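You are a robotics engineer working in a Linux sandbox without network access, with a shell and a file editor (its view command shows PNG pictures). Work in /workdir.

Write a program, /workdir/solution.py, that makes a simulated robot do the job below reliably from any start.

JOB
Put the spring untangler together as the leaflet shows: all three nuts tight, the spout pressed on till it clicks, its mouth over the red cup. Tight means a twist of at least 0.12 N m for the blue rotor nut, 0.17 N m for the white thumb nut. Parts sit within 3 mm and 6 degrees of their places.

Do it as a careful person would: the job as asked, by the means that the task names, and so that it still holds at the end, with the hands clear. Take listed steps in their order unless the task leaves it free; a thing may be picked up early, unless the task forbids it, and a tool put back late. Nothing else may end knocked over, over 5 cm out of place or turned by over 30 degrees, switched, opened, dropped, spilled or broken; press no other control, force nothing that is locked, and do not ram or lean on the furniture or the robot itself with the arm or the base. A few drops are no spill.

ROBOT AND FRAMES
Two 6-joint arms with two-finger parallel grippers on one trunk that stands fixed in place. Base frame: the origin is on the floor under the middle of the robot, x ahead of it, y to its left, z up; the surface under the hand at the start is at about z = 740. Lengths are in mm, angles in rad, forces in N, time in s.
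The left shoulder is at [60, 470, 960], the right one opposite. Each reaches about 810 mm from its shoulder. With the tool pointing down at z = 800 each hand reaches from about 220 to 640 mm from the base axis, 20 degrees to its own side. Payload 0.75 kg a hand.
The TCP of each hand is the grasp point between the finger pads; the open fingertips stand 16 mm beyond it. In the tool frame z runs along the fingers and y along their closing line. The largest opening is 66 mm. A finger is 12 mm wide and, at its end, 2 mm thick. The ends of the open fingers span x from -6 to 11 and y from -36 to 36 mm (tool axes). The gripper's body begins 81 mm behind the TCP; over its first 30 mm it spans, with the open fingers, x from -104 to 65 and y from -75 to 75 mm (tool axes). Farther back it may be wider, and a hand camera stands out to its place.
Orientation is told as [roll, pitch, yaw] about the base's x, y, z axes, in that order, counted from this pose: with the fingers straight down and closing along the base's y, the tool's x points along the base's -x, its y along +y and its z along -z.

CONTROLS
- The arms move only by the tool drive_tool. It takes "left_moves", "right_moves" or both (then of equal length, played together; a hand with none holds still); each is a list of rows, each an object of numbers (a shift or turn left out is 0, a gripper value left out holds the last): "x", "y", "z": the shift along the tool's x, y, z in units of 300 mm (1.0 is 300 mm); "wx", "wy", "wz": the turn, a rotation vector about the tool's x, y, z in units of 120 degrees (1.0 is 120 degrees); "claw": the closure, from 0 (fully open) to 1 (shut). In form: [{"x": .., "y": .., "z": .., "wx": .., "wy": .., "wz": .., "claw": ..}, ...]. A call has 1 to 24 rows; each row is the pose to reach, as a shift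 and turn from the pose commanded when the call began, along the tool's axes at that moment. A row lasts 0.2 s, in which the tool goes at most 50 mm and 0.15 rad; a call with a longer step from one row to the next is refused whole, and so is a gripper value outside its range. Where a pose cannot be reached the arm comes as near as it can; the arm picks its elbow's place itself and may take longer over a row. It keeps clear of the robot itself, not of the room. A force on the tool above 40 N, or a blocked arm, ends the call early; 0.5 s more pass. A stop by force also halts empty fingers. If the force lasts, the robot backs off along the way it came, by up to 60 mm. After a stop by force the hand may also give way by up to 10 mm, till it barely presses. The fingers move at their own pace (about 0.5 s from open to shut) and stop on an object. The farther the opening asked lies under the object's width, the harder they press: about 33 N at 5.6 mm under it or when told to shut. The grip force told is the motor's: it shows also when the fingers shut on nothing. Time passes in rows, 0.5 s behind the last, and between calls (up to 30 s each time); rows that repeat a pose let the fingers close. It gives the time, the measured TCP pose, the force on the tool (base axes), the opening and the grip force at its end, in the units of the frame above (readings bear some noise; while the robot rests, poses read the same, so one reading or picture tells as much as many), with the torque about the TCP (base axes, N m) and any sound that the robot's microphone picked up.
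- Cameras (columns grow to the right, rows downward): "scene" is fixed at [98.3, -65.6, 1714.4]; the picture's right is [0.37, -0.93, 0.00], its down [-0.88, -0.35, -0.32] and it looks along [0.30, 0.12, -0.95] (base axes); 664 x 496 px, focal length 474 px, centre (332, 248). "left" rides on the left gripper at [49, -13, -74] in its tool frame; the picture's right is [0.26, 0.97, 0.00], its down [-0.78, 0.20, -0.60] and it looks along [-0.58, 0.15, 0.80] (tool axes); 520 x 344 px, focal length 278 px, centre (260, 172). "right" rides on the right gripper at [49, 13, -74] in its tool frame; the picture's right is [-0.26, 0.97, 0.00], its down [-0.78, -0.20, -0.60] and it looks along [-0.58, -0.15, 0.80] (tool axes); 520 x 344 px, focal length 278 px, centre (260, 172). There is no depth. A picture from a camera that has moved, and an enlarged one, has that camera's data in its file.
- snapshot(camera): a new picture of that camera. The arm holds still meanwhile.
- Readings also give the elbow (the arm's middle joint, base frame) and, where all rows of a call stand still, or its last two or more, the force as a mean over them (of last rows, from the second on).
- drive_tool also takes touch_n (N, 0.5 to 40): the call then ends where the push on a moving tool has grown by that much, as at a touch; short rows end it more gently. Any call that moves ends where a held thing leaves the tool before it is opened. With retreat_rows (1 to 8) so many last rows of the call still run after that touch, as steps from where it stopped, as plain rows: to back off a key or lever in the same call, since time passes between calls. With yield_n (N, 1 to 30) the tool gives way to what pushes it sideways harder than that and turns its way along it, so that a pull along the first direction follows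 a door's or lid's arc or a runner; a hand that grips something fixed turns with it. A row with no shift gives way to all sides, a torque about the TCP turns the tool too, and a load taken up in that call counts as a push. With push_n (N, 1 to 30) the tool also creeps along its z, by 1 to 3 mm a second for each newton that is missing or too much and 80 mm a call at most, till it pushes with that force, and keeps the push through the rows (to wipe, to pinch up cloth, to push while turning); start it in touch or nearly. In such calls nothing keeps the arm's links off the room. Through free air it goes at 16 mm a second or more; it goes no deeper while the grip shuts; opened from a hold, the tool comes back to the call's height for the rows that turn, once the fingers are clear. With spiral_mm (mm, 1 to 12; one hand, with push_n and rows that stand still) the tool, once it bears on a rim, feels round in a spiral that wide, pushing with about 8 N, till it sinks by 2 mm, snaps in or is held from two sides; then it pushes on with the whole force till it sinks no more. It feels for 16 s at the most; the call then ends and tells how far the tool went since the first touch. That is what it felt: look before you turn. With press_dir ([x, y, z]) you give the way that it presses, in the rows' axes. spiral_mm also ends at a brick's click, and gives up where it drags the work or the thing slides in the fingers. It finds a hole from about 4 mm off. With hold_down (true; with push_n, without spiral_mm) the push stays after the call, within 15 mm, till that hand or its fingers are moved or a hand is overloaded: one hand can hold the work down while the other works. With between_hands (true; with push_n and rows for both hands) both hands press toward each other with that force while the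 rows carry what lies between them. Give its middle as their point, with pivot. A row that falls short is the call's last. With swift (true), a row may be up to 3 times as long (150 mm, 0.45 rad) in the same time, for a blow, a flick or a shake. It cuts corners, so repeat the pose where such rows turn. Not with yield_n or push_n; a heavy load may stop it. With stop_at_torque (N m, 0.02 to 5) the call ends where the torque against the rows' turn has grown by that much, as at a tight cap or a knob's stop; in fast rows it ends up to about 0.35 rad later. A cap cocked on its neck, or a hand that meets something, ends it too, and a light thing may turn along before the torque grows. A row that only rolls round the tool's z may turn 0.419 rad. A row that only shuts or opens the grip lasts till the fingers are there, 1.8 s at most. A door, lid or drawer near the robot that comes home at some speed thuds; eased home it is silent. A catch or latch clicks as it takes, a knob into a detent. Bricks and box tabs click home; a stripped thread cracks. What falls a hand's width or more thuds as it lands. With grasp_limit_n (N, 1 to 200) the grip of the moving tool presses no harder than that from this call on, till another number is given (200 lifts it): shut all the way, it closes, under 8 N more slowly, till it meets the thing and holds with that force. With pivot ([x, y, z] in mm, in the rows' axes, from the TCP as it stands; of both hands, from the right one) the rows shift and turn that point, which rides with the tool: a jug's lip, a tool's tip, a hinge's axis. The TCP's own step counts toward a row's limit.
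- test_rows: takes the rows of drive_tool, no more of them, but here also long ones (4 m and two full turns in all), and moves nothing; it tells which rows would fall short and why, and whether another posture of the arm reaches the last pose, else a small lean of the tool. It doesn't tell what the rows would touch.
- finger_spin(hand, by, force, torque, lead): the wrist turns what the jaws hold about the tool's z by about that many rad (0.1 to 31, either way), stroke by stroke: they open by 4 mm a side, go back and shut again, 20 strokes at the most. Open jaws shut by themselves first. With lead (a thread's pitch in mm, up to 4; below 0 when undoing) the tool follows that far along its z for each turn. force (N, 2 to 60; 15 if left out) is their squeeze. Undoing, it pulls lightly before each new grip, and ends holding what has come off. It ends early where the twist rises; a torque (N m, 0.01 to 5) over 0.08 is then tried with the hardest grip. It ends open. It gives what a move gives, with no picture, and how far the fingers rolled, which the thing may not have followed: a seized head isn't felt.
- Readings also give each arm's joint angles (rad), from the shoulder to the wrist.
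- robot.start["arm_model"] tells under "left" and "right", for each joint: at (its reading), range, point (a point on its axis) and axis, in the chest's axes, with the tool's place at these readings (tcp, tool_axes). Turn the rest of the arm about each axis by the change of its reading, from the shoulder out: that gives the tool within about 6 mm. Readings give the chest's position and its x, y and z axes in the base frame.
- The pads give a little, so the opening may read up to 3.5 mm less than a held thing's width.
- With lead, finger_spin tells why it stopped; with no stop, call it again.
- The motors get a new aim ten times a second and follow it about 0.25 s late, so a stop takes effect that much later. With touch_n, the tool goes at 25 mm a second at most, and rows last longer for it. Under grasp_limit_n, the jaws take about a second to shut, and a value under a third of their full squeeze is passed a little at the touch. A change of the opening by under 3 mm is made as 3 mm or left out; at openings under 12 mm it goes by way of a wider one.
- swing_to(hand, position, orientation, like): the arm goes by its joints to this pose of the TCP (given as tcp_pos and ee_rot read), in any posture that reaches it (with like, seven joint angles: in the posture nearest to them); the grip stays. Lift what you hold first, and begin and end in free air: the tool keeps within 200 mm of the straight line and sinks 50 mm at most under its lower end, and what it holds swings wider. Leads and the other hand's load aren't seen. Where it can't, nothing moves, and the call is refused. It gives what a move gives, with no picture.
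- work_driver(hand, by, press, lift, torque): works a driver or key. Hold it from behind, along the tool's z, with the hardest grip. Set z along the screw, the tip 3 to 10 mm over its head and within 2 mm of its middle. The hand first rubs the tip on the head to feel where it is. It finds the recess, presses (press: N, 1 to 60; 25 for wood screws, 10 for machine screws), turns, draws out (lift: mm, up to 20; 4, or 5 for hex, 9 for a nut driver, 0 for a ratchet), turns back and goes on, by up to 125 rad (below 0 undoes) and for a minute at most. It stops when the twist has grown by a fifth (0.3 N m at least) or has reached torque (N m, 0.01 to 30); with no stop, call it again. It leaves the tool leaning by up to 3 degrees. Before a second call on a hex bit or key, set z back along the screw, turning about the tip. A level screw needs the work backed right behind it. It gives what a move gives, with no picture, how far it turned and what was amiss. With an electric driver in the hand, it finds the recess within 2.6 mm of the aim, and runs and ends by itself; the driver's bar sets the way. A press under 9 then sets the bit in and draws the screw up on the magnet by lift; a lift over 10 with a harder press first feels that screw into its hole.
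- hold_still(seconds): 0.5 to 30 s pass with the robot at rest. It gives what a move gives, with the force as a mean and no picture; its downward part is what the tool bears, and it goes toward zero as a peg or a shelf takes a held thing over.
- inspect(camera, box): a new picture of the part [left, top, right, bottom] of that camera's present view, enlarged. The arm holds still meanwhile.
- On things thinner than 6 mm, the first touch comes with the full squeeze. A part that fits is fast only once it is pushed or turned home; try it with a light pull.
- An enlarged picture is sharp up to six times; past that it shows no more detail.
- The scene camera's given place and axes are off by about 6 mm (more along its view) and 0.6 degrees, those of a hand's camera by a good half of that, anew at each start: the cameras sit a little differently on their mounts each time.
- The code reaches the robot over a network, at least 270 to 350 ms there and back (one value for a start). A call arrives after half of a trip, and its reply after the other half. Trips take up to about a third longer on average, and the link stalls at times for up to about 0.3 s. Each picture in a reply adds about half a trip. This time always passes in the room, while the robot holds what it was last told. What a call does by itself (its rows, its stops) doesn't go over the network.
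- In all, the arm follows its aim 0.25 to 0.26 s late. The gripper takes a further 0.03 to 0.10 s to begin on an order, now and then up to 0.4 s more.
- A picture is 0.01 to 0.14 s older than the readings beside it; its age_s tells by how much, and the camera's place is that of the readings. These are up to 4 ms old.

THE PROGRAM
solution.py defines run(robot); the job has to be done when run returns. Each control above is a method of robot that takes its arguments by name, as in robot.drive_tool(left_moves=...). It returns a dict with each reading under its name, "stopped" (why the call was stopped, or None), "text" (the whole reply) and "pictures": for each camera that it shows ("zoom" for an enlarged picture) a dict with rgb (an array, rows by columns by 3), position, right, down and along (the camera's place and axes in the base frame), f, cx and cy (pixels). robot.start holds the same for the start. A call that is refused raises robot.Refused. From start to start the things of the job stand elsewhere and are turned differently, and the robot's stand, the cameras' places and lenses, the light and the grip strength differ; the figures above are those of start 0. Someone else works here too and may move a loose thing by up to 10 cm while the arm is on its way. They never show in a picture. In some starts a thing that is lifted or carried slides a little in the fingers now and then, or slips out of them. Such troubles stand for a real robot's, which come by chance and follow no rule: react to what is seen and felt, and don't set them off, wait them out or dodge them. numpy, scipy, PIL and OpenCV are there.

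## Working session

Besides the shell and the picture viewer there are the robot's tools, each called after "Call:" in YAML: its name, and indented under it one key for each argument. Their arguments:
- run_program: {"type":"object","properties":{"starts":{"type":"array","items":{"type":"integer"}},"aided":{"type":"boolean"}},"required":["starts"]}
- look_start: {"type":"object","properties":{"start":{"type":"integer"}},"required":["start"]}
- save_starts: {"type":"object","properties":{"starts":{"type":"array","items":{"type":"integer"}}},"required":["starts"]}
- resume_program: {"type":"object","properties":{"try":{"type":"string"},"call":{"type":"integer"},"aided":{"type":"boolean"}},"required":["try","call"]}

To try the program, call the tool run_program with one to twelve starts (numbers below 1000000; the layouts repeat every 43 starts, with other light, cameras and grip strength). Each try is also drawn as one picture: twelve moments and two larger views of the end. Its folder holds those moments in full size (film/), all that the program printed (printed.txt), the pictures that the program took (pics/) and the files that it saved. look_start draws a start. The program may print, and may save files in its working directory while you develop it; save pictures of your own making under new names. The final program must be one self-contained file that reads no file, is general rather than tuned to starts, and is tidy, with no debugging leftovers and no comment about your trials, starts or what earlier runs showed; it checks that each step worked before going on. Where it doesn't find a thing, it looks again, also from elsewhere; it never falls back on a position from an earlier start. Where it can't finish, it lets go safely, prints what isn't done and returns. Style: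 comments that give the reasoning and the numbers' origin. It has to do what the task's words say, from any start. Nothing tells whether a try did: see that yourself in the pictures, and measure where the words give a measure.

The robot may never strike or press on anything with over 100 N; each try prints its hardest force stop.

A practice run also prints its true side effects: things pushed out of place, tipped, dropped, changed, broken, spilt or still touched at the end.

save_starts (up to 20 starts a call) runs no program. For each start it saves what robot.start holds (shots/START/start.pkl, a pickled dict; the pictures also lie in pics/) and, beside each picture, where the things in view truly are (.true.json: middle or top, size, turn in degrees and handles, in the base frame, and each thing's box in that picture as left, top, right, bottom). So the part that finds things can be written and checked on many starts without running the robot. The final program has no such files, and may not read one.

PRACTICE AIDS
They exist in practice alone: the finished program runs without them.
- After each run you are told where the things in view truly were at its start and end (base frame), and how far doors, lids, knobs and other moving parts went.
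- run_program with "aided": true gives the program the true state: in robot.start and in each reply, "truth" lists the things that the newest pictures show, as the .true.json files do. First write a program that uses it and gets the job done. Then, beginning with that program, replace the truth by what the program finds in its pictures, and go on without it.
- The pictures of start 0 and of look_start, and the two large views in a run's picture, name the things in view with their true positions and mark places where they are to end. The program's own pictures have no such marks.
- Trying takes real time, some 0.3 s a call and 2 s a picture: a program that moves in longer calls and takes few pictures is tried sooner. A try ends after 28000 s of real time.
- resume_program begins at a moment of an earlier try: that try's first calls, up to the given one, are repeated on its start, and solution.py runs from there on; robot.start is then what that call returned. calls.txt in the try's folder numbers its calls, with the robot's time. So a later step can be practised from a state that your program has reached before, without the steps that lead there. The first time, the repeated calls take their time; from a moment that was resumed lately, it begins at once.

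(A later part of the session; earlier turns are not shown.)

```bash
cd /workdir && cat src/65_hands.py src/80_job.py
```

```text
# -------------------------------------------------------------------------- handling the parts

HOVER = 55.0                                          # how far before a grip the hand looks


class Grip:
    """A hold, turned about the part's axis, for one arm: G is the tool in the part's frame."""

    def __init__(self, cost, arm, hold, G):
        self.cost, self.arm, self.hold, self.G = cost, arm, hold, G


@lru_cache(maxsize=None)
def usable_holds(name, snug=False):
    """The holds at which the open gripper clears the part itself, also on the way in."""
    room = Room(skin(name))
    return [hold for hold in (map(Hold.snug, HOLDS[name]) if snug else HOLDS[name])
            if all(room.clearance(backed(hold.G, d), gripper(hold.opening)) > 1.5
                   for d in (0, 12, 30))]


def onward_holds(name, T):
    """The holds that get a part at T nearer to being fitted. The tool leans by 52 degrees at the
    most, so a part that is upside down has to be laid on its side first."""
    holds = usable_holds(name)
    if name == "spout" or T[2, 2] > 0.99:
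        return [hold for hold in holds if hold.fits != (name == "spout")]
    return [hold for hold in holds if -hold.G[2, 2] > (0.6 if T[2, 2] > -0.5 else -0.8)]


def lies_on(upper, lower):
    """Whether one loose part reaches over another."""
    above, below = (apply(part.T, skin(part.name)) for part in (upper, lower))
    over = cKDTree(below[:, :2]).query(above[:, :2])[0] < 1.5
    under = cKDTree(above[:, :2]).query(below[:, :2])[0] < 1.5
    return over.sum() > 40 and above[over, 2].mean() > below[under, 2].mean() + 3


class Hands(Bench):
    """Picking things up, setting them down and passing them from hand to hand."""

    def each_grip(self, part, T, room, holds=None, turns=None, lift=45.0, arms=None):
        """The best way for each arm and hold to have the part at T."""
        for arm, hold in product(arms or self.arms.values(), usable_holds(part.name) if holds is None else holds):
            tools = [(strain(arm, T @ S @ hold.G)[0], T @ S @ hold.G) for S in turns or part.same
                     if (T @ S @ hold.G)[2, 2] < -0.5]
            best, cloud = (np.inf, None), gripper(hold.opening)
            for cost, tool in sorted(tools, key=lambda t: t[0]):
                if cost >= best[0]:
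                    break
                ways = [backed(tool, HOVER), raised(tool, lift)]
                cost = max(cost, *(strain(arm, way)[0] for way in ways))
                if cost >= best[0] or above_table(tool, cloud) < 1.2:
                    continue
                clear = room.clearance(tool, cloud)
                for way in [backed(tool, 20), raised(tool, 20), *ways]:
                    clear = min(clear, room.clearance(way, cloud)) if clear > hold.margin else clear
                if clear > hold.margin:
                    best = min(best, (cost + (7 / clear) ** 2, tool), key=lambda t: t[0])
            if best[1] is not None:
                yield Grip(best[0] + hold.cost, arm, hold, inv(T) @ best[1])

    def grips(self, *what, **how):
        return sorted(self.each_grip(*what, **how), key=lambda grip: grip.cost)

    def graspable(self, part, room):
        return any(self.each_grip(part, part.T, room))

    def carried(self, part, grip, T, room, turns, lift):
        """The best of T's turns for a part that is held with this grip; None if none will do."""
        grips = self.grips(part, T, room, [grip.hold.slid(grip.G)], turns, lift, [grip.arm])
        return T @ grips[0].G @ inv(grip.G) if grips else None

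    def grip_of(self, arm):
        part, H = arm.holding
        return Grip(0.0, arm, part.hold, inv(H))

    # Picking up and setting down.

    def reach_for(self, part, grip):
        """Puts the open fingers round a thing, looking at it twice on the way."""
        arm, hold = grip.arm, grip.hold
        wide = self.room().clearance(backed(part.T @ grip.G, HOVER), gripper(WIDEST)) > 6
        opening = WIDEST if wide else hold.opening
        arm.open_to(min(opening, max(arm.opening, hold.opening)), grasp_limit_n=200)
        self.travel(arm, backed(part.T @ grip.G, HOVER))
        if abs(arm.opening - opening) > 2:
            arm.open_to(opening)
        self.clutter.carve(self.rig.snapshot(arm.hand))
        self.look_at(arm, part, 4.0)
        if min(self.room([part]).clearance(part.T @ grip.G, gripper(hold.opening)) - 1.0,
               above_table(part.T @ grip.G, gripper(hold.opening))) < 0:
            raise Trouble(f"there is no room for the fingers at the {part.name}")
        arm.open_to(hold.opening)
        if norm(gap(arm.tool(), backed(part.T @ grip.G, HOVER))[:3]) > 25:
            self.travel(arm, backed(part.T @ grip.G, HOVER))
        self.slide(arm, backed(part.T @ grip.G, 22))
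        arm.home_in(backed(part.T @ grip.G, 22), across=1.5, height=4, degrees=1.5)
        self.look_at(arm, part, 1.0)
        if norm(gap(arm.tool(), backed(part.T @ grip.G, 22))[:3]) > 20:
            raise Trouble(f"the hand has lost its way to the {part.name}")
        self.slide(arm, backed(part.T @ grip.G, 2), speed=5.0)
        arm.home_in(part.T @ grip.G, (0, 0, 10), across=0.9 if "nut" in part.name else 1.2,
                    height=1.2, degrees=1.2)

    def close(self, arm, part, hold):
        arm.open_to(0, grasp_limit_n=GRIP_LIMIT.get(part.name, 200))
        # The pads give, so the opening reads up to 3.5 mm less than the width.
        if not max(0.3, hold.width - 5) < arm.opening < hold.width + 3:
            arm.open_to(hold.opening, grasp_limit_n=200)
            self.back_off(arm)
            raise Trouble(f"the fingers didn't close on the {part.name} as they should")

    def pick_up(self, part, grip):
        """From the table or out of the other hand."""
        arm, giver = grip.arm, self.holder(part)
        self.reach_for(part, grip)
        self.close(arm, part, grip.hold)
        H = inv(arm.tool()) @ part.T
        H[1, 3] -= apply(H @ grip.G, (0, 0, 10))[1]                    # closing has centred it
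        if giver:
            self.let_go(giver)
        arm.holding, part.hold = (part, H), grip.hold
        if giver:
            self.back_off(giver)
            self.measure_held(arm, giver.hand)        # its own camera sees it from one end only
        else:
            self.lift(arm, 40)
        self.measure_held(arm)

    def lift(self, arm, height):
        """Lifts what is held; but if it doesn't follow a light pull, the hand lets go."""
        start, part = arm.tool(), arm.holding[0]
        self.slide(arm, raised(start, 14), speed=5.0)
        if (arm.tool() - start)[2, 3] < 4:
            arm.relax()
            self.let_go(arm)
            part.fitted = norm((part.T - self.base.T @ part.place)[:2, 3]) < 4
            self.back_off(arm)
            raise Trouble(f"the {part.name} is fast where it is")
        self.slide(arm, raised(start, height), speed=8.0)

    def let_go(self, arm):
        part, H = arm.holding
        part.T, arm.holding = arm.tool() @ H, None
        arm.open_to(part.hold.opening, grasp_limit_n=200)

    def back_off(self, arm):
        self.slide(arm, backed(arm.tool(), 20), speed=5.0)
        if arm.joints(backed(arm.tool(), HOVER - 20)) is not None:
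            self.slide(arm, backed(arm.tool(), HOVER - 20))

    def set_down(self, arm, T):
        part = arm.holding[0]
        self.travel(arm, raised(T, 30) @ inv(arm.holding[1]))
        self.measure_held(arm)
        self.slide(arm, raised(T, 5) @ inv(arm.holding[1]), speed=6.0)
        arm.home_in(raised(T, 4) @ inv(arm.holding[1]), across=3, height=3, degrees=1.5)
        self.lower(arm, T @ inv(arm.holding[1]))
        self.let_go(arm)
        part.T = levelled(part.name, part.T)
        self.back_off(arm)
        self.look_at(arm, part, 3.0)

    # Moving parts about on the table.

    def spots(self, part, arm, takers):
        """Free places for a part, the best first: its pose there, and the turns that fit in.
        For a part that has fallen over, those at which it would stand upright come first."""
        name, spots = part.name, []
        space = self.clutter.space(np.vstack([
            self.room([part]).tree.data[1:], self.later_room(part).tree.data[1:],
            *(apply(B, skin("base")) for B in self.course)]))
        xy = self.clutter.xy[::2, ::2].reshape(-1, 2)
        far, stretch = (np.min([np.linalg.norm(xy - SHOULDER[a.hand][:2], axis=1) for a in arms], 0)
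                        for arms in (takers or [arm], [arm]))
        remote = (((far - 520).clip(0) / 35) ** 2 + ((stretch - 520).clip(0) / 70) ** 2
                  + ((260 - xy[:, 0]).clip(0) / 20) ** 2
                  + np.linalg.norm(xy - part.T[:2, 3], axis=1) / 500)
        # Failing all else, it is let go just as it hangs in the hand.
        for rest in RESTS[name] + [laid(name, part.T)] * (not takers):
            spins = part.same[::2] if abs(rest[2, 2]) < 0.99 else ROUND[:1]
            foot = np.unique((apply(rest, skin(name)) / 9).round() * (9, 9, 0), axis=0)
            spare = np.array([space[self.clutter.cells(xy[:, None] + apply(S, foot)[:, :2])].min(1)
                              for S in ROUND]).T
            most, chosen = spare.max(1), []
            for k in np.argsort(np.where(most < 7, np.inf, remote + (24 / most.clip(1)) ** 2)):
                if most[k] < 7 or len(chosen) == 16:
                    break
                if all(norm(xy[k] - at) >= 25 for at in chosen):
                    chosen.append(xy[k])
                    spots.append((flat(*xy[k]) @ rest, [
                        inv(rest) @ S @ rest @ spin for S, mm in zip(ROUND, spare[k])
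                        for spin in spins if mm >= max(min(most[k] - 6, 16), 7)]))
        return spots

    def spot(self, part, grip, takers, spots):
        """The first of these places to which this grip can take a part, and where one of the
        takers (if any are named) can go on with it."""
        room, later = self.room([part]), self.later_room(part)
        for T, turns in spots:
            T = self.carried(part, grip, T, room, turns, 30)
            if T is None or takers and not any(
                    self.each_grip(part, T, later, onward_holds(part.name, T), arms=takers)):
                continue
            if not self.hems_in(part, T):
                return T
        return None

    def hems_in(self, part, T):
        """Whether a part set down at T would keep the hands from a neighbour."""
        there = [smeared(apply(T, skin(part.name)), 6)]
        return any(not self.graspable(p, self.later_room(p, [part], there))
                   and self.graspable(p, self.later_room(p, [part]))
                   for p in self.loose() if p is not part and norm((p.T - T)[:2, 3]) < 150)

    def shift(self, part, takers):
        """Moves a loose part to a free spot, if possible one where a taker can get at it.
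        Tells whether there was a way."""
        self.uncover(part)
        room, snug = self.room([part]), usable_holds(part.name, snug=True)
        spots, tried = lru_cache(lambda arm: self.spots(part, arm, takers)), []
        for grip in self.grips(part, part.T, room) or self.grips(part, part.T, room, snug):
            # The lean decides how far out the part can be set down, so each lean gets its turn.
            tried.append((grip.arm, round(grip.G[2, 2], 1)))
            if tried.count(tried[-1]) <= 3 and self.spot(part, grip, takers, spots(grip.arm)) is not None:
                log(f"  moving the {part.name} with the {grip.arm.hand} hand")
                self.pick_up(part, grip)
                self.put_away(grip.arm, takers)
                return True
        return False

    def put_away(self, arm, takers):
        part, H = arm.holding
        part.T = arm.tool() @ H
        for wanted in (takers, []):
            T = self.spot(part, self.grip_of(arm), wanted, self.spots(part, arm, wanted))
            if T is not None:
                return self.set_down(arm, T)
        raise Trouble(f"there is nowhere to set the {part.name} down")

    def takers(self, part):
        """The arm that is to take a part from the table."""
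        at = apply(self.site(), part.place[:3, 3])
        arm = min(self.arms.values(), key=lambda arm: norm((at - SHOULDER[arm.hand])[:2]))
        return [self.other(arm) if part.name == "spout" else arm]

    def clear_away(self, part):
        return self.shift(part, self.takers(part)) or self.shift(part, [])

    def uncover(self, part):
        for other in self.loose():
            if other is not part and lies_on(other, part) and not self.clear_away(other):
                raise Trouble(f"the {other.name} can't be taken off the {part.name}")

    def make_room(self, part):
        """Moves the neighbours that keep the hands from a part; tells whether there were any."""
        if self.graspable(part, self.room([part])):
            return False
        near = sorted(self.loose(), key=lambda p: norm((p.T - part.T)[:3, 3]))[1:4]
        return any(self.graspable(part, self.room([part, *group])) and all(map(self.clear_away, group))
                   for count in (1, 2) for group in combinations(near, count))

    def free_and_move(self, part):
        return self.clear_away(part) or self.make_room(part) and self.clear_away(part)

    # From hand to hand.

    def meeting(self, given, placings):
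        """The other hand's best grip on a part that is held with `given`, and the part's pose in
        the air for that; None if the two hands would be in each other's way."""
        giver, best = given.arm, (np.inf, None, None)
        there = Room(*(apply(backed(given.G, d), gripper(given.hold.opening)[:, :3]) for d in (0, 25)))
        for grip in placings:
            clear = min(there.clearance(backed(grip.G, d), gripper(grip.hold.opening))
                        for d in (0, 25, HOVER))
            if grip.arm is giver or clear < 4:
                continue
            # The hands lean toward each other alike, each from its own side.
            down = unit(given.G[:3, 2] + grip.G[:3, 2])
            across = unit(given.G[:3, 2] - grip.G[:3, 2]) * MIRROR[giver.hand]
            R = np.array([np.cross(down, across), across, -down])
            for _ in range(60):
                T = pose(self.rng.uniform((280, -70, 1000), (420, 70, 1070)),
                         turn(self.rng.normal(size=3) * (0.15, 0.3, 0.5)) @ R)
                cost = (grip.cost + (10 / clear) ** 2 + 0.25 * sum(
                    strain(g.arm, backed(T @ g.G, d))[0] for g in (given, grip) for d in (0, HOVER)))
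                if cost < best[0]:
                    best = cost, grip, T
        return best

    def hand_over(self, part, giver, placings):
        _, grip, T = self.meeting(self.grip_of(giver), placings)
        if grip is None:
            return self.put_away(giver, self.takers(part))
        log(f"  passing the {part.name} to the {grip.arm.hand} hand")
        self.travel(giver, T @ inv(giver.holding[1]))
        self.measure_held(giver)
        part.T = giver.tool() @ giver.holding[1]
        self.pick_up(part, grip)


# ------------------------------------------------------------------------------------- the job

class Job(Fitter):
    """The leaflet's steps, and what is done when one goes wrong."""

    def steps(self):
        rotor, blue, drum, lid, white, twin, cup, spout, funnel = self.parts
        # One white nut alone would tip the lid, so the first waits just over its seat.
        return [("calibrate the cameras on the base", self.calibrate),
                ("find the parts", self.survey),
                ("draw the base into reach", self.draw_base_near),
                ("put the rotor on", lambda: self.add(rotor)),
                ("screw the blue nut tight", lambda: self.add_nut(blue)),
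                ("put the drum on", lambda: self.add(drum)),
                ("put the lid on", lambda: self.add(lid)),
                ("run the first white nut down", lambda: self.add_nut(white, 0.6)),
                ("screw the second white nut tight", lambda: self.add_nut(twin)),
                ("screw the first white nut tight", lambda: self.add_nut(white)),
                ("put the cup in its dish", lambda: self.add(cup)),
                ("press the spout on", lambda: self.add(spout)),
                ("put the funnel in its socket", lambda: self.add(funnel)),
                ("look the work over", self.look_over)]

    def survey(self):
        for part in self.search([self.board, *self.parts]):
            log(f"  the {part.name} doesn't show yet")

    def add(self, part):
        """Fits a part, unless that is done, and sees that it sits right."""
        arm = self.takers(part)[0]
        if not part.fitted:
            self.choose(part)
            if not self.placings(part):
                self.draw_base_near()
            arm = self.fetch(part)
            self.put_on(part, arm)
            if part.name == "spout":
                self.press_home(part, arm)
            part.fitted, part.height = True, THREAD * (part.name in TWIST)
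            self.let_go(arm)
            self.back_off(arm)
        self.confirm(part, arm)

    def add_nut(self, part, stop_short=0.0):
        if not part.fitted:
            self.add(part)
        self.screw(part, stop_short)

    def choose(self, part):
        """Makes sure that the part's whereabouts are known; of two alike, it gets the handier."""
        if self.holder(part):
            return
        shoulder = SHOULDER[self.takers(part)[0].hand]
        alike = [p for p in self.loose() if p.name == part.name]
        if alike:
            nearest = min(alike, key=lambda p: norm(p.T[:3, 3] - shoulder))
            part.T, nearest.T = nearest.T, part.T
        elif self.search([part]):
            raise Trouble(f"the {part.name} is nowhere to be seen")

    def look_over(self):
        """The parts that a later step might have brushed against."""
        for part in self.parts[-3:]:
            self.add(part)

    def withdraw(self, arm):
        """Gets a hand out of whatever it is in or on."""
        room, cloud = self.room(extra=[self.outline(self.other(arm))]), self.load(arm)
        if min(room.clearance(arm.tool(), cloud), above_table(arm.tool(), cloud)) > 15:
            return
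        arm.relax()
        if arm.holding:
            self.lift(arm, 32)
        else:
            arm.open_to(arm.opening + 8, grasp_limit_n=200)
            self.back_off(arm)

    def recover(self, afresh):
        """Frees the hands, with `afresh` also of what they hold, and takes stock."""
        self.course = []
        for arm in sorted(self.arms.values(), key=lambda arm: bool(arm.holding)):
            self.withdraw(arm)
            if arm.holding and afresh:
                self.put_away(arm, self.takers(arm.holding[0]))
            if not arm.holding:
                self.park(arm)
        if self.calibrated:
            self.review()

    def review(self):
        """Something has moved, so other things may have, too."""
        lost = [p for p in self.parts if not p.fitted and not self.holder(p) and p.T is None]
        for arm in self.arms.values():
            self.park(arm)
        for part in [self.base, *self.loose()]:
            found = self.close_view("scene", part, part.T, resting(part, part.T, 1.0), 12)[1]
            if not convincing(part.name, found):
                lost.append(part)
        self.search(lost)

    def persist(self, step):
        for attempt in range(6):
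            try:
                if attempt:
                    self.recover(afresh=attempt % 2 == 0)
                step()
                return True
            except Trouble as trouble:
                log(f"  {trouble}")
        return False

    def leave(self):
        """Sets down what is still held and takes the hands away."""
        for arm in sorted(self.arms.values(), key=lambda arm: bool(arm.holding)):
            for move in (self.withdraw, lambda arm: arm.holding and self.put_away(arm, []), self.park):
                try:
                    move(arm)
                except Trouble as trouble:
                    log(f"  {trouble}")


def run(robot):
    job = Job(robot)
    steps = job.steps()
    while steps:
        log(steps[0][0])
        if not job.persist(steps[0][1]):
            break
        steps.pop(0)
    job.leave()
    for doubt in sorted(job.doubts):
        log("In doubt:", doubt)
    log("Not done: " + "; ".join(title for title, _ in steps) if steps else "All steps are done.")
```

```bash
cd /workdir && cat src/70_fitting.py
```

```text
# ----------------------------------------------------------------------------- fitting the parts

# Farthest from a shoulder, along the table, that the upright tool works over the rods' tips.
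UPRIGHT_REACH = 552.0
# The task asks for 0.12 and 0.17 N m; the rest is margin for what the wrist's reading is off.
TWIST = {"blue nut": 0.22, "white nut": 0.27}
# A nut slides down its rod to this height over its seat; there the thread, of 1 mm pitch, takes it.
THREAD, PITCH = 5.8, 1.0
# A nut is spun by its upper half, since the hand sinks a little with the strokes.
SPIN_HEIGHT = 2.5
# How far over its seat a part is brought before it is turned or pressed home.
STAND_OFF = {"blue nut": THREAD, "white nut": THREAD, "spout": 4.0}
# Where a part is tried, round the place that the pictures give for it.
PECKS = [np.zeros(3)] * 4 + [rz(2.4 * k) @ (0.7 + 0.1 * k, 0, 0) for k in range(8)]
RIM = np.vstack([np.linspace((*a, 0), (*b, 0), 20) for a, b in zip(PLATE, np.roll(PLATE, 1, 0))])


def overreach(B):
    """How far the places that need an upright tool lie beyond the nearer arm's reach."""
    places = apply(B, [(0, ROD_Y, 0), (0, -ROD_Y, 0), (SPIGOT_X, 0, 0), (0, 0, 0)])[:, :2]
    far = np.min([np.linalg.norm(places - at[:2], axis=1) for at in SHOULDER.values()], axis=0)
    return far.max() - UPRIGHT_REACH


def drawn(B, x, shift):
    """The base after its point (x, 0) has been drawn by a short shift. It swivels like a trailer:
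    its friction centres on x = 17 and resists turning as if it acted 100 mm from there."""
    lever = (x - 17) * B[:3, 0]
    yaw = yaw_of(B) + np.cross(lever, shift)[2] / (lever @ lever + 100 ** 2)
    return flat(*(apply(B, (x, 0, 0)) + shift)[:2], yaw, B[2, 3]) @ pose((-x, 0, 0))


def too_near(distances, passing, final):
    """Whether the plate's rim (a row for each pose) comes nearer than this, and than it is now."""
    now, *later = distances.min(1)
    return min(later) < min(passing, now - 1) or later[-1] < min(final, now - 1)


class Fitter(Hands):
    """The things that are done to the base."""

    # Drawing the base into reach.

    def plan_drag(self, stuck):
        """The grip and the course that disturb the fewest parts, and none that is `stuck`.

        The arms are ten times softer across their reach than along it, so the base is drawn
        roughly toward the shoulder.
        """
        B, loose = self.base.T, [p for p in self.loose() if p not in stuck]
        fixed = self.clutter.space(self.room([self.base, *loose]).tree.data[1:])
        others = [(p, cKDTree(apply(p.T, skin(p.name))[:, :2])) for p in loose]
        fitted = [apply(B @ A, shape.skin()) for shape, A in self.body(self.base)[1:]]
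        grips, plans = self.grips(self.base, B, self.room([self.base], fitted), lift=0), []
        for arm, x in {(grip.arm, grip.hold.contact[0]): 0 for grip in grips}:
            inward = unit((SHOULDER[arm.hand] - apply(B, (x, 0, 0))) * (1, 1, 0))
            for aside, length in product(range(-45, 46, 5), range(20, 300, 10)):
                course, count = [B], length // 35 + 1
                for _ in range(count):
                    course.append(drawn(course[-1], x, rz(aside * DEG) @ inward * length / count))
                rims, over = np.array([apply(A, RIM) for A in course]), overreach(course[-1])
                if (not -50 < over < max(-10, overreach(B) - 30)
                        or too_near(fixed[self.clutter.cells(rims)], 14, 14)):
                    continue
                blockers = [p for p, tree in others if too_near(tree.query(rims[..., :2])[0], 10, 18)]
                # A course that gets it only part of the way is a last resort.
                cost = (len(blockers) + length / 120 + over / 50 + (aside / 35) ** 2 + (aside / 32) ** 6
                        + abs(yaw_of(inv(B) @ course[-1])) + (over >= -10) * (8 + over / 10))
                plans.append((cost, arm, x, course, blockers))
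        itself, best = Room(apply(B, skin("base")), *fitted), (np.inf, None, [], [])
        for cost, arm, x, course, blockers in sorted(plans, key=lambda plan: plan[0]):
            room = self.room([self.base, *blockers]) if cost < best[0] else None
            for grip in [g for g in grips if g.arm is arm and g.hold.contact[0] == x]:
                if cost + 0.3 * grip.cost >= best[0]:
                    break
                tools = [(pose(apply(A - B, (x, 0, 0))) @ B @ grip.G, A) for A in course[1:]]
                tools.append((backed(tools[-1][0], HOVER), course[-1]))
                worst, cloud = max(strain(arm, T)[0] for T, _ in tools), gripper(grip.hold.opening)
                if cost + 0.3 * max(worst, grip.cost) < best[0] and all(
                        room.clearance(T, cloud) > 6 and itself.clearance(B @ inv(A) @ T, cloud) > 3
                        for T, A in tools):
                    best = cost + 0.3 * max(worst, grip.cost), grip, course, blockers
        if best[1] is None:
            raise Trouble("there is no way to draw the base into reach")
        return best[1:]

    def drag(self, grip):
        """The base weighs more than a hand may lift, but it slides with about 12 N. It is drawn
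        along its course a little at a time, for as long as it follows and its way is clear."""
        arm, x, course = grip.arm, grip.hold.contact[0], self.course
        self.reach_for(self.base, grip)
        self.close(arm, self.base, grip.hold)
        space = self.clutter.space(self.room([self.base]).tree.data[1:])
        start, pin = arm.tool(), apply(self.base.T, (x, 0, 0))
        lead = arm.pushing(12 * unit(apply(course[-1] - course[0], (x, 0, 0)))) - arm.q
        for goal in course[1:]:
            B, shift = self.base.T, (apply(goal, (x, 0, 0)) - pin) * (1, 1, 0)
            rims = [apply(A, RIM) for A in (B, drawn(B, x, apply(goal - B, (x, 0, 0))))]
            q = arm.joints(pose(shift) @ start, arm.q)
            if q is None or goal is not course[1] and too_near(space[self.clutter.cells(np.array(rims))], 0, 0):
                break
            stopped = arm.ease_to(q + lead, 0.025)["stopped"]
            lead = arm.aim - arm.q
            arm.relax()                               # under load the pads creep
            held = pin + (arm.tool() - start)[:3, 3]
            self.base.T = drawn(B, x, held - apply(B, (x, 0, 0)))
            seen = not stopped and self.look_at_base(arm, 4.0)
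            log("  drawn", (inv(goal) @ self.base.T)[:2, 3], yaw_of(inv(goal) @ self.base.T) / DEG, held - apply(self.base.T, (x, 0, 0)), arm.force, seen)  #DEV
            if not seen or norm((held - apply(self.base.T, (x, 0, 0)))[:2]) > 6:
                break
        arm.open_to(grip.hold.opening)
        self.back_off(arm)
        self.find_base(arm)

    def hemmed_in(self):
        """The loose parts that no hand could get at once the untangler stands beside them."""
        return [p for p in self.loose() if norm((p.T - self.site())[:2, 3]) < 230
                and not self.graspable(p, self.later_room(p, self.parts))]

    def draw_base_near(self):
        stuck = []
        for _ in range(10):
            self.course = []
            if overreach(self.base.T) < 0:
                for part in self.hemmed_in():
                    self.free_and_move(part)
                return
            grip, self.course, blockers = self.plan_drag(stuck)
            for part in blockers:
                if not self.free_and_move(part):
                    stuck.append(part)
                    break
            else:
                for part in self.hemmed_in():
                    self.free_and_move(part)
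                log(f"  drawing the base by {(self.site() - self.base.T)[:2, 3].round()} mm with "
                    f"the {grip.arm.hand} hand")
                self.drag(grip)
                stuck = []
        raise Trouble("the base doesn't come into reach")

    # Putting a part on.

    def placings(self, part):
        """The grips with which a part can be put in its place."""
        holds = [hold for hold in usable_holds(part.name) if hold.fits]
        grips = self.grips(part, self.base.T @ part.place, self.room([part]), holds, part.turns,
                           part.hover)
        for grip in grips:                            # the camera looks to one side of its fingers
            grip.cost += 2 * (middle_of(part.name, inv(grip.G))[1] * MIRROR[grip.arm.hand] > 10)
        return grips

    def fetch(self, part):
        """Gets the part into a hand that can fit it; returns that arm."""
        for _ in range(7):
            placings, arm = self.placings(part), self.holder(part)
            costs = {(grip.arm, grip.hold): grip.cost for grip in placings}
            if not placings:
                raise Trouble(f"no hand can get to the place of the {part.name}")
            if arm and (arm, part.hold) in costs:
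                return arm
            if arm:
                self.hand_over(part, arm, placings)
                continue
            self.uncover(part)
            grips = self.grips(part, part.T, self.room([part]))
            ways = [(grip.cost + costs.get((grip.arm, grip.hold), np.inf), grip) for grip in grips]
            # The spout lies on its side, so it has to change hands to be held from above.
            if part.name == "spout":
                ways += [(grip.cost + self.meeting(grip, placings)[0], grip) for grip in grips[:30]]
            cost, grip = min(ways, key=lambda way: way[0], default=(np.inf, None))
            if cost < np.inf:
                self.pick_up(part, grip)
            elif not (self.shift(part, self.takers(part)) or self.make_room(part)
                      or self.shift(part, [])):
                raise Trouble(f"no hand can get at the {part.name}")
        raise Trouble(f"the {part.name} doesn't get to a hand that can fit it")

    def put_on(self, part, arm):
        """Brings the held part over its place and lowers it there.

        The hand strays by up to 1.5 mm on its way down, more than the holes allow. So where the
        part comes to rest too high, it is lifted a little and tried again, later also round about.
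        """
        T = self.carried(part, self.grip_of(arm), self.base.T @ part.place, self.room(), part.turns,
                         part.hover)
        if T is None:
            self.put_away(arm, self.takers(part))
            raise Trouble(f"the {part.name} lay badly in the fingers")
        part.place, depth = inv(self.base.T) @ T, STAND_OFF.get(part.name, 0.0)

        def tool(height, aside=np.zeros(3)):
            return pose(aside + height * UP) @ self.base.T @ part.place @ inv(arm.holding[1])

        def height():
            return (arm.tool() @ arm.holding[1] - self.base.T @ part.place)[2, 3]
        self.travel(arm, tool(part.hover))
        if not self.look_at_base(arm, 1.0):
            self.find_base(arm)
            self.travel(arm, tool(part.hover))
        rest, self.rig.clicked = part.entry, False
        for k, aside in enumerate(PECKS):
            if k % 3 == 0:
                self.measure_held(arm)
            self.slide(arm, tool(rest + 4), speed=6.0)
            if k % 3 == 0:
                self.look_at_base(arm, 1.0)
            arm.home_in(tool(rest + 2.5, aside), arm.holding[1][:3, 3], across=0.5, height=1.5,
                        degrees=1.2, tries=10)
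            if arm.dip(height() - max(rest - 3, depth + 1)):
                self.lower(arm, tool(depth))
                self.measure_held(arm)                # it may have given way in the fingers
            rest = min(height(), part.entry + 2)
            log("  peck", k, gap(self.base.T @ part.place, arm.tool() @ arm.holding[1])[:3])  #DEV
            if rest < depth + 2.2 or self.rig.clicked:
                return
        raise Trouble(f"the {part.name} doesn't go on")

    def press_home(self, part, arm):
        """Presses straight down, harder and harder, until it clicks."""
        for force in range(8, 50, 4):
            if self.rig.clicked or arm.ease_to(arm.pushing(-force * UP))["stopped"]:
                break
            log("  press", force, arm.force, gap(self.base.T @ part.place, arm.tool() @ arm.holding[1]))  #DEV
        arm.relax()
        if not self.rig.clicked:
            raise Trouble(f"the {part.name} hasn't clicked")
        part.tight = True

    def seat(self, part, arm, shift=1.5, degrees=2.5):
        """How a fitted part sits, as a six-vector from its place; None if it doesn't show."""
        place = self.base.T @ part.place
        cov = spinless(part, spread([shift, shift, 3.0], degrees))
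        found = self.close_view(arm.hand, part, raised(place, max(part.height, 0)), cov, 12)[1]
        log("  seat", part.name, found.edges, found.paint, found.count, gap(place, found.T) / ([1] * 3 + [DEG] * 3))  #DEV
        return gap(place, found.T) if found.count >= 20 and found.edges > 0.42 else None

    def confirm(self, part, arm):
        """Sees that a part sits within the task's 3 mm and 6 degrees. One view can mislead, so
        it takes three against it before the part counts as loose again."""
        seats = []
        for k in range(3):
            if k:
                self.look_from_above(arm, apply(self.base.T, part.place[:3, 3]))
            self.check_base(arm, 1.0)
            seat = self.seat(part, arm)
            if seat is not None:
                if norm(seat[:3] - max(part.height, 0) * UP) < 2.6 and norm(seat[3:]) < 5 * DEG:
                    return
                seats.append(seat)
        if part.tight:                                # pulling at it would only lift the base
            if seats:
                self.doubts.add(f"the {part.name} is fast, but looks off its place")
            return
        part.fitted = False
        part.T = self.base.T @ part.place @ nudge(np.median(seats, axis=0)) if seats else None
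        if seats or not self.search([part]):
            raise Trouble(f"the {part.name} doesn't sit right")
        part.fitted = True
        self.doubts.add(f"the {part.name} was felt to go on, but doesn't show")

    # Nuts.

    def spinning(self, part):
        """The tool's pose for turning a nut on its rod."""
        return raised(self.base.T @ part.place, max(part.height, 0) + SPIN_HEIGHT) @ part.hold.G

    def take_nut(self, part):
        """Puts the open fingers round a nut that is on its rod; returns the arm."""
        holds = [hold for hold in HOLDS[part.name] if hold.fits]
        grips = self.grips(part, self.base.T @ part.place, self.room([part]), holds)
        if not grips:
            raise Trouble(f"no hand can get to the {part.name}")
        arm, part.hold = grips[0].arm, grips[0].hold.slid(grips[0].G)
        arm.open_to(part.hold.opening, grasp_limit_n=200)
        self.travel(arm, backed(self.spinning(part), HOVER - 12))
        if not self.look_at_base(arm, 2.0):
            self.find_base(arm)
            self.travel(arm, backed(self.spinning(part), HOVER - 12))
        # Counted turns tell its height better than a picture, unless it hasn't followed them.
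        seat = self.seat(part, arm, shift=0.5, degrees=0.3)
        if seat is not None and abs(seat[2] - part.height) > 3:
            part.height = float(np.clip(seat[2], 0, THREAD))
        self.slide(arm, backed(self.spinning(part), 18))
        arm.home_in(backed(self.spinning(part), 18), across=2, height=4, degrees=1.5)
        self.slide(arm, self.spinning(part), speed=5.0)
        arm.relax()
        return arm

    def centre_on(self, part, arm):
        """Sets the wrist's axis on the rod's, as it drifts a little with every stroke."""
        R, before = arm.tool()[:3, :3], arm.aim
        lag = np.clip(arm.q - arm.aim - sag(arm.q), -STICKING, STICKING)
        arm.home_in(pose(self.spinning(part)[:3, 3], turn(np.cross(R[:, 2], -UP)) @ R), (0, 0, 10),
                    across=1.0, height=1.8, degrees=1.5, tries=8)
        if arm.aim is not before:                     # the next stroke will shake the joints loose
            arm.ease_to(arm.q - sag(arm.q) - lag)

    def stroke(self, part, arm):
        """The wrist's angles between which the fingers, opened round a nut, keep clear."""
        points = self.room([part]).tree.data
        room = Room(points[points[:, 2] > arm.tool()[2, 3] - FINGER_TIP + 6])
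        angles = np.arange(-2.8, 2.81, 0.1)
        cloud = gripper(part.hold.width + 6)
        clear = np.array([room.clearance(arm.tool(np.r_[arm.q[:5], a]), cloud) for a in angles])
        runs, _ = ndimage.label(clear > min(8.0, clear.max() - 1))
        run = runs[np.argmin(np.where(runs > 0, abs(angles - arm.q[5]), np.inf))]
        # After three quarters of a turn each new grip centres the hand across the last one.
        return angles[runs == run][:48][[0, -1]][::MIRROR[arm.hand]]

    def tighten(self, part, arm, last):
        """Turns on slowly with the hardest grip. Tells whether the twist has stopped the wrist
        twice running before it got to `last`."""
        way, stops = MIRROR[arm.hand], 0
        arm.open_to(0, grasp_limit_n=200)
        while stops < 2 and way * (last - arm.q[5]) > 0.15:
            arm.roll_to(arm.q[5])                     # the stop counts from the twist at the start
            before = arm.q[5]
            reply = arm.roll_to(before + way * min(way * (last - before), 0.8), step=0.035,
                                stop_at_torque=TWIST[part.name])
            stops = stops + 1 if "torque" in (reply["stopped"] or "") else 0
            log("  tighten", round(abs(arm.q[5] - before), 2), stops, arm.opening)  #DEV
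            if reply["stopped"] and not stops:
                raise Trouble(f"the {arm.hand} arm was stopped: {reply['stopped']}")
        return stops == 2

    def screw(self, part, stop_short=0.0):
        """Turns a nut down, stroke by stroke, until it is tight or `stop_short` over its seat."""
        if part.tight or stop_short and part.height < stop_short + 0.1:
            return
        arm = self.take_nut(part)
        self.centre_on(part, arm)
        first, last = self.stroke(part, arm)
        way, opening, seated = MIRROR[arm.hand], part.hold.width + 6, False
        log("  stroke", arm.hand, first, last)  #DEV
        while not part.tight and (not stop_short or part.height > stop_short + 0.1):
            if part.height < -4:
                raise Trouble(f"the {part.name} turns without getting tight")
            # The closed fingers follow the nut; if they end up off its place, the base has crept.
            crept = norm((arm.tool() - self.spinning(part))[:2, 3]) > 1.2
            self.checked(arm, arm.roll_to(first, opening))
            if crept:
                self.look_at_base(arm, 1.0)
            self.centre_on(part, arm)
            if not stop_short and (seated or part.height < 0.3):
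                part.tight = self.tighten(part, arm, last)
            else:
                # A light grip slips at about 0.2 N m, so a late stop does the thread no harm.
                angle = min(abs(last - first), (part.height - stop_short) * 2 * PI / PITCH)
                reply = arm.roll_to(first + way * angle, 0, 0.4 if part.height > 1.3 else 0.2,
                                    grasp_limit_n=15, stop_at_torque=0.1)
                seated = bool(reply["stopped"]) and part.height < 2.5
            part.height -= PITCH * max(abs(arm.q[5] - first), 0.6) / (2 * PI)
            log("  turned", round(part.height, 2), seated, crept, arm.opening, (arm.tool() - self.spinning(part))[:3, 3])  #DEV
            if abs(arm.opening - part.hold.width) > 3.5:
                raise Trouble(f"the fingers have lost the {part.name}")
        arm.open_to(opening, grasp_limit_n=200)
        self.back_off(arm)
        if part.tight:
            part.height = 0.0
            self.confirm(part, arm)
```

```bash
cd /workdir && cat dev/ed.py dev/lg.sh dev/tr.sh dev/debug.py && ls runs 2>/dev/null | tail -20; ls; grep -h "drawn\|drawing" */029_start1[0134]/log.txt 2>/dev/null | head -80
```

```text
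def sub(f, a, b):
    s = open('/workdir/src/' + f).read(); assert s.count(a) == 1, (f, a, s.count(a)); open('/workdir/src/' + f, 'w').write(s.replace(a, b))
def between(f, a, b, new):
    s = open('/workdir/src/' + f).read(); assert s.count(a) == 1, (f, a); i = s.index(a); j = s.index(b, i + 1) if b else len(s)
    open('/workdir/src/' + f, 'w').write(s[:i] + new + s[j:])
#!/bin/bash
# lg.sh run [from] [to] : the log without detail lines
awk -F'[][ ]' -v a=${2:-0} -v b=${3:-99999} '($2>=a && $2<=b)' /workdir/runs/$1*/log.txt | grep -v "  peck\|  seat\|  stroke\|  turned\|  tighten\|  press \|off/tilt\|  drawn" | sed 's/  */ /g; s/ t[0-9]*\]/]/; s/STEP \([0-9]*\).*/S\1/; s/the //g; s/ with \(.\)[a-z]* hand/ \1/' | cut -c1-150 | tr '\n' ' '; echo
#!/bin/bash
# tr.sh run from to [every]
awk -F'[][]' -v a=$2 -v b=$3 '($2>=a && $2<=b)' /workdir/runs/$1*/trace.txt | sed "s/drive //; s/grasp_limit_n/g/; s/stop_at_torque/st/; s/the torque grew.*/TQ/; s/  */ /g; s/\[ /[/g" | grep -v TEXT | cut -c1-170 | awk -v n=${4:-1} 'NR%n==0 || n==1'


# ============================================================ development only
import pickle, time, os, sys, traceback
np.set_printoptions(suppress=True, linewidth=200, precision=2)
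NAMES = {'untangler base': 'base', 'orange rotor': 'rotor', 'clear drum': 'drum', 'black drum lid': 'lid', 'red catch cup': 'cup',
         'yellow funnel': 'funnel', 'blue rotor nut': 'blue nut', 'white thumb nut': 'white nut', 'grey outlet spout': 'spout', 'peg board': 'board'}
DBG = dict(n=0, truth=[], fits=0, t=0, trace=open('trace.txt', 'w'), t0=time.time(), rec=[])
def tr(*a): print('[%d]' % DBG['n'], *a, file=DBG['trace'], flush=True)
def log(*a):
    tr('#', *a); line = '[%d t%.0f] ' % (DBG['n'], DBG['t']) + ' '.join(map(str, a)); open('log.txt', 'a').write(line + '\n')
    if str(a[0]).startswith(('END', 'Traceback')): print(line, flush=True)
_call = Rig.call
def call(self, name, **k):
    r = _call(self, name, **k); DBG['n'] += 1; DBG['t'] = r.get('t', DBG['t'])
    if r.get('truth'): DBG['truth'] = r['truth']
    for h, a in self.arms.items():
        if h + '_moves' in k or k.get('hand') == h:
            T = a.tool(); tr(name[:5], h[0], len(k.get(h + '_moves', [])), T[:3, 3].round(1), 'F', a.force, 'M', a.torque, 'o', a.opening, r.get(h + '_finger_force'),
                             {x: y for x, y in k.items() if 'moves' not in x} or '', r['stopped'] or '')
    head = r['text'].split('\nt:')[0] if not r['text'].startswith('t:') else ''
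    extra = [l for l in r['text'].split('\n') if not l.startswith(('t:', 'left', 'right', 'chest', 'truth', 'taken')) and 'times;' not in l and l.strip()]
    if extra and name not in ('snapshot', 'inspect'): tr('   TEXT', ' | '.join(extra)[:600])
    return r
Rig.call = call
_fit = fit
def fit(pictures, body, prior, cov, others=(), **k):
    t0 = time.time(); f = _fit(pictures, body, prior, cov, others, **k); p = pictures[0]
    name = next((n for n, s in SHAPES.items() if s is body[0][0]), 'fingers')
    if DBG.get('quiet'): return f
    g = gap(prior, f.T); DBG['fits'] += 1
    tr('   fit', name, p.camera, 'f%d' % p.f, 'e%.2f p%.2f n%d' % (f.edges, f.paint, f.count), g[:3], g[3:] / DEG, f.T[:3, 3], '%.1fs' % (time.time() - t0))
    im = p.rgb.copy()
    for u in Sight(p, body, f.T, others).uv.round().astype(int): im[u[1], u[0]] = (255, 0, 255)
    os.makedirs('fits', exist_ok=True); cv2.imwrite('fits/%04d_%s.jpg' % (DBG['n'], name.replace(' ', '')), im[..., ::-1], [1, 92])
    if DBG.get('keep') and name not in ('fingers',):
        import copy; q = copy.copy(p); q.cache = {}; nm = {id(s): n for n, s in SHAPES.items()}
        q = dict(q.__dict__); q['blinds'] = [(nm.get(id(s), p.opening), A) for s, A in p.blinds]
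        DBG['rec'].append((DBG['n'], name, q, [(nm[id(s)], A) for s, A in body], f.T, prior, cov, [(nm[id(s)], A) for s, A in others]))
    return f
def true_pose(t):
    name = NAMES[t['name']]; R = rz(t['yaw'] * DEG)
    if name == 'base': return pose(np.array([*t['centre'][:2], 740]) - R @ [34, 0, 0], R)
    return pose((*t['centre'][:2], t['foot_top_z'][0]), R)
def show_truth(job, *names):
    ts = [t for t in DBG['truth'] if t['name'] in NAMES]; b = [t for t in ts if NAMES[t['name']] == 'base']
    for t in ts:
        if NAMES[t['name']] in names and b: log('   TRUE', NAMES[t['name']], apply(inv(true_pose(b[0])), t['centre']).round(1), 'tilt', t['tilt'], 'z', np.array(t['foot_top_z']) - 740, 'yaw', t['yaw'] - b[0]['yaw'])
def stub_survey(job):
    for arm in job.arms.values(): arm.follow(np.linspace(arm.q, arm.joints(PARKED[arm.hand]), 8)[1:])
    p = job.rig.snapshot('scene'); truth = [t for t in DBG['truth'] if t['name'] in NAMES]; job.clutter.carve(p)
    job.base.T = true_pose([t for t in truth if NAMES[t['name']] == 'base'][0]); B0 = job.base.T
    z = job.rig.close_up('scene', apply(B0, skin('base')[::50]), 20)
    f = fit([z], alone('base'), B0, seen_from(z.told, B0, 6, .6) + spread(1, 1)); job.clutter.explain(apply(B0, skin('base')))
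    wide = job.calibrate([(z, inv(z.pose) @ f.T, f.information)]); job.rig.place(p); job.clutter = Clutter()
    for w in [p] + wide: job.clutter.carve(w); w.cache.clear()
    E = job.base.T @ inv(B0)
    for t in truth:
        if NAMES[t['name']] in ('base', 'spout'): continue
        part = next(q for q in job.parts + [job.board] if q.name == NAMES[t['name']] and q.T is None); part.T = levelled(part.name, E @ true_pose(t))
    for q, T in job.things(): job.clutter.explain(apply(T, skin(q.name)))
def draw_map(job, name):
    im = np.zeros((620, 1120, 3), np.uint8); P = job.room().tree.data[1:]; P = P[np.argsort(P[:, 2])]
    u, v = (520 - P[:, 1]).astype(int).clip(0, 1117), (760 - P[:, 0]).astype(int).clip(0, 617)
    c = cv2.applyColorMap(((P[:, 2] - 740).clip(0, 255)).astype(np.uint8)[:, None], cv2.COLORMAP_TURBO)[:, 0]
    for a, b in product((0, 1, 2), repeat=2): im[v + a, u + b] = c
    E = job.clutter.xy[abs(job.clutter.inland()) < 2.6]; im[(760 - E[:, 0]).astype(int).clip(0, 617), (520 - E[:, 1]).astype(int).clip(0, 1117)] = 255
    cv2.imwrite(name, im)
def finish():
    if DBG['rec']: pickle.dump(DBG['rec'], open('fits.pkl', 'wb'))
class _P(pickle.Pickler):
    def persistent_id(self, o):
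        if o is DBG.get('robot'): return ('robot',)
        if isinstance(o, type) and globals().get(o.__name__) is o and o.__module__ == Job.__module__: return ('g', o.__name__)
        if isinstance(o, Shape): return next((('shape', n) for n, s in SHAPES.items() if s is o), None)
        if isinstance(o, Hold): return next((('hold', n, i) for n, hs in HOLDS.items() for i, h in enumerate(hs) if h is o), None)
class _U(pickle.Unpickler):
    def persistent_load(self, k):
        return DBG['robot'] if k[0] == 'robot' else globals()[k[1]] if k[0] == 'g' else SHAPES[k[1]] if k[0] == 'shape' else HOLDS[k[1]][min(k[2], len(HOLDS[k[1]]) - 1)]
def checkpoint(job):
    DBG['robot'] = job.rig.robot
    for p in list(job.rig.lenses.values()) + list(getattr(job, 'views', [])): p.cache.clear()
    _P(open('state_%d.pkl' % DBG['n'], 'wb')).dump(job)
def restore(robot, run, n):
    DBG['robot'] = robot; DBG['n'] = n
    return _U(open('/workdir/runs/%s/state_%d.pkl' % (run, n), 'rb')).load()
DBG['homes'] = []
_home, _play = Arm.home_in, Arm.play
def play(self, aims, *a, **k):
    q, aim = self.q.copy(), self.aim.copy(); r = _play(self, aims, *a, **k)
    if DBG.get('homing') is not None: DBG['homing'].append((q, aim, self.aim.copy(), self.q.copy()))
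    return r
def home_in(self, T, *a, **k):
    DBG['homing'] = []; ok = _home(self, T, *a, **k)
    DBG['homes'].append((DBG['n'], self.hand, self.joints(T, self.q), ok, a, k, DBG['homing'])); tr('   home', ok, len(DBG['homing'])); DBG['homing'] = None
    pickle.dump(DBG['homes'], open('homes.pkl', 'wb')); return ok
Arm.play, Arm.home_in = play, home_in
DBG['moves'] = []
_follow = Arm.follow
def follow(self, path, *a, **k):
    q0, aim0 = self.q.copy(), self.aim.copy(); r = _follow(self, path, *a, **k)
    DBG['moves'].append((DBG['n'], self.hand, q0, aim0, np.array(path), self.aim.copy(), self.q.copy(), r['stopped'], sys._getframe(1).f_code.co_name, sys._getframe(3).f_code.co_name))
    pickle.dump(DBG['moves'], open('moves.pkl', 'wb')); return r
Arm.follow = follow
027_start6
027_start7
027_start8
027_start9
028_start10
028_start11
028_start12
028_start13
028_start14
028_start15
028_start16
028_start17
029_start10
029_start11
029_start13
029_start14
029_start15
029_start16
029_start18
029_start19
__pycache__
build.sh
dev
pics
runs
shots
solution.py
src
start0
[224 t344]   drawing the base by [-98. 139.] mm with the left hand
[311 t489]   drawing the base by [-104.  147.] mm with the left hand
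[330 t520]   drawn [-9.91 -0.33] 0.07502669368978666 [ 0.   0.  -5.2] [-2.1  1.2  0.4] False
[337 t528]   drawing the base by [-104.  121.] mm with the left hand
[356 t559]   drawn [-7.89 -1.65] 0.10948608730152792 [ 0.    0.   -2.95] [-0.7  0.4  0.2] False
[363 t568]   drawing the base by [-92. 106.] mm with the left hand
[379 t596]   drawn [-7.57 -2.63] 0.17698642346045465 [ 0.    0.   -4.91] [-0.4 -0.2  0.3] False
[386 t605]   drawing the base by [-79.  90.] mm with the left hand
[400 t629]   drawn [-6.94 -1.26] 0.06561786895119606 [ 0.    0.   -3.79] [-0.7 -0.7  1.1] False
[408 t642]   drawing the base by [-72.  69.] mm with the left hand
[423 t672]   drawn [-11.43  -0.97] 0.24420956008331263 [ 0.    0.   -3.12] [ 0.5 -0.8  0.1] False
[431 t684]   drawing the base by [-53.  60.] mm with the left hand
[444 t711]   drawn [-12.88   1.06] -0.059786837539766255 [ 0.    0.   -4.94] [0.7 0.  1.8] False
[451 t723]   drawing the base by [-40.  44.] mm with the left hand
[465 t750]   drawn [-10.32   1.37] -0.24471095571321655 [ 0.    0.   -3.94] [ 1.  -1.3 -0.1] False
[260 t392]   drawing the base by [-111.  -67.] mm with the right hand
[277 t441]   drawn [-4.2   4.46] -0.5188857152573726 [ 0.    0.   -3.78] [1.  1.7 0.9] False
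[285 t454]   drawing the base by [-94. -57.] mm with the right hand
[303 t485]   drawn [-0.67  0.18] -4.577389051840778 [-1.23 -3.29 -1.52] [ 2.8  1.9 -0.2] True
[308 t490]   drawn [ 3.81 -5.14] -5.470484591981411 [-2.83 -8.21 -4.18] [4.5 5.  0.6] True
[314 t502]   drawing the base by [-50. -32.] mm with the right hand
[329 t529]   drawn [-7.97  8.5 ] -0.8948055195312034 [ 0.    0.   -5.78] [1.7 1.  1.3] False
[254 t434]   drawing the base by [-165.  146.] mm with the left hand
[276 t467]   drawn [-2.54 -1.89] 3.5782999625860303 [ 0.15  2.11 -0.17] [ 4.3 -3.3 -4.4] True
[281 t474]   drawn [-0.01  3.69] 7.128793578768031 [-0.92  4.23 -0.21] [ 7.8 -5.  -4.3] True
[286 t480]   drawn [1.65 5.56] 12.090520456259163 [-1.12  6.83 -1.66] [-0.8  0.6 -4.3] True
[292 t491]   drawing the base by [-90.  94.] mm with the left hand
[309 t521]   drawn [-7.28 -2.55] 0.15116190580231895 [ 0.    0.   -3.12] [-1.2  1.3  0. ] False
[316 t532]   drawing the base by [-76.  66.] mm with the left hand
[333 t561]   drawn [0.41 0.05] 2.8048220916048723 [-2.09  7.23 -1.96] [-1.4 -1.5  0.4] True
[340 t577]   drawing the base by [-53.  46.] mm with the left hand
[357 t605]   drawn [-0.57  0.91] 3.746841227797469 [-2.49  6.25 -2.91] [-4.4  2.   0.5] True
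[232 t362]   drawing the base by [-83. 125.] mm with the left hand
[251 t387]   drawn [ 1.9  -0.12] -2.709097055614369 [-4.02  0.85 -0.67] [-4.6  5.2 -2.8] True
[256 t394]   drawn [ 7.12 -1.69] -3.117414400293088 [-11.74   3.8   -3.31] [-0.1 -1.5  0.5] True
[263 t408]   drawing the base by [-51.  74.] mm with the left hand
[277 t435]   drawn [-8.36  7.3 ] -0.6189164024764907 [ 0.    0.   -4.94] [ 3.  -2.8  1.5] False
[284 t444]   drawing the base by [-40.  57.] mm with the left hand
[302 t473]   drawn [-9.03  7.95] -0.6327086898228169 [ 0.    0.   -4.75] [-3.9  2.  -0.2] False
[309 t483]   drawing the base by [-35.  49.] mm with the left hand
[323 t508]   drawn [-9.04  7.33] -0.6478097536290721 [ 0.    0.   -5.06] [-2.2  1.8 -0.2] False
```

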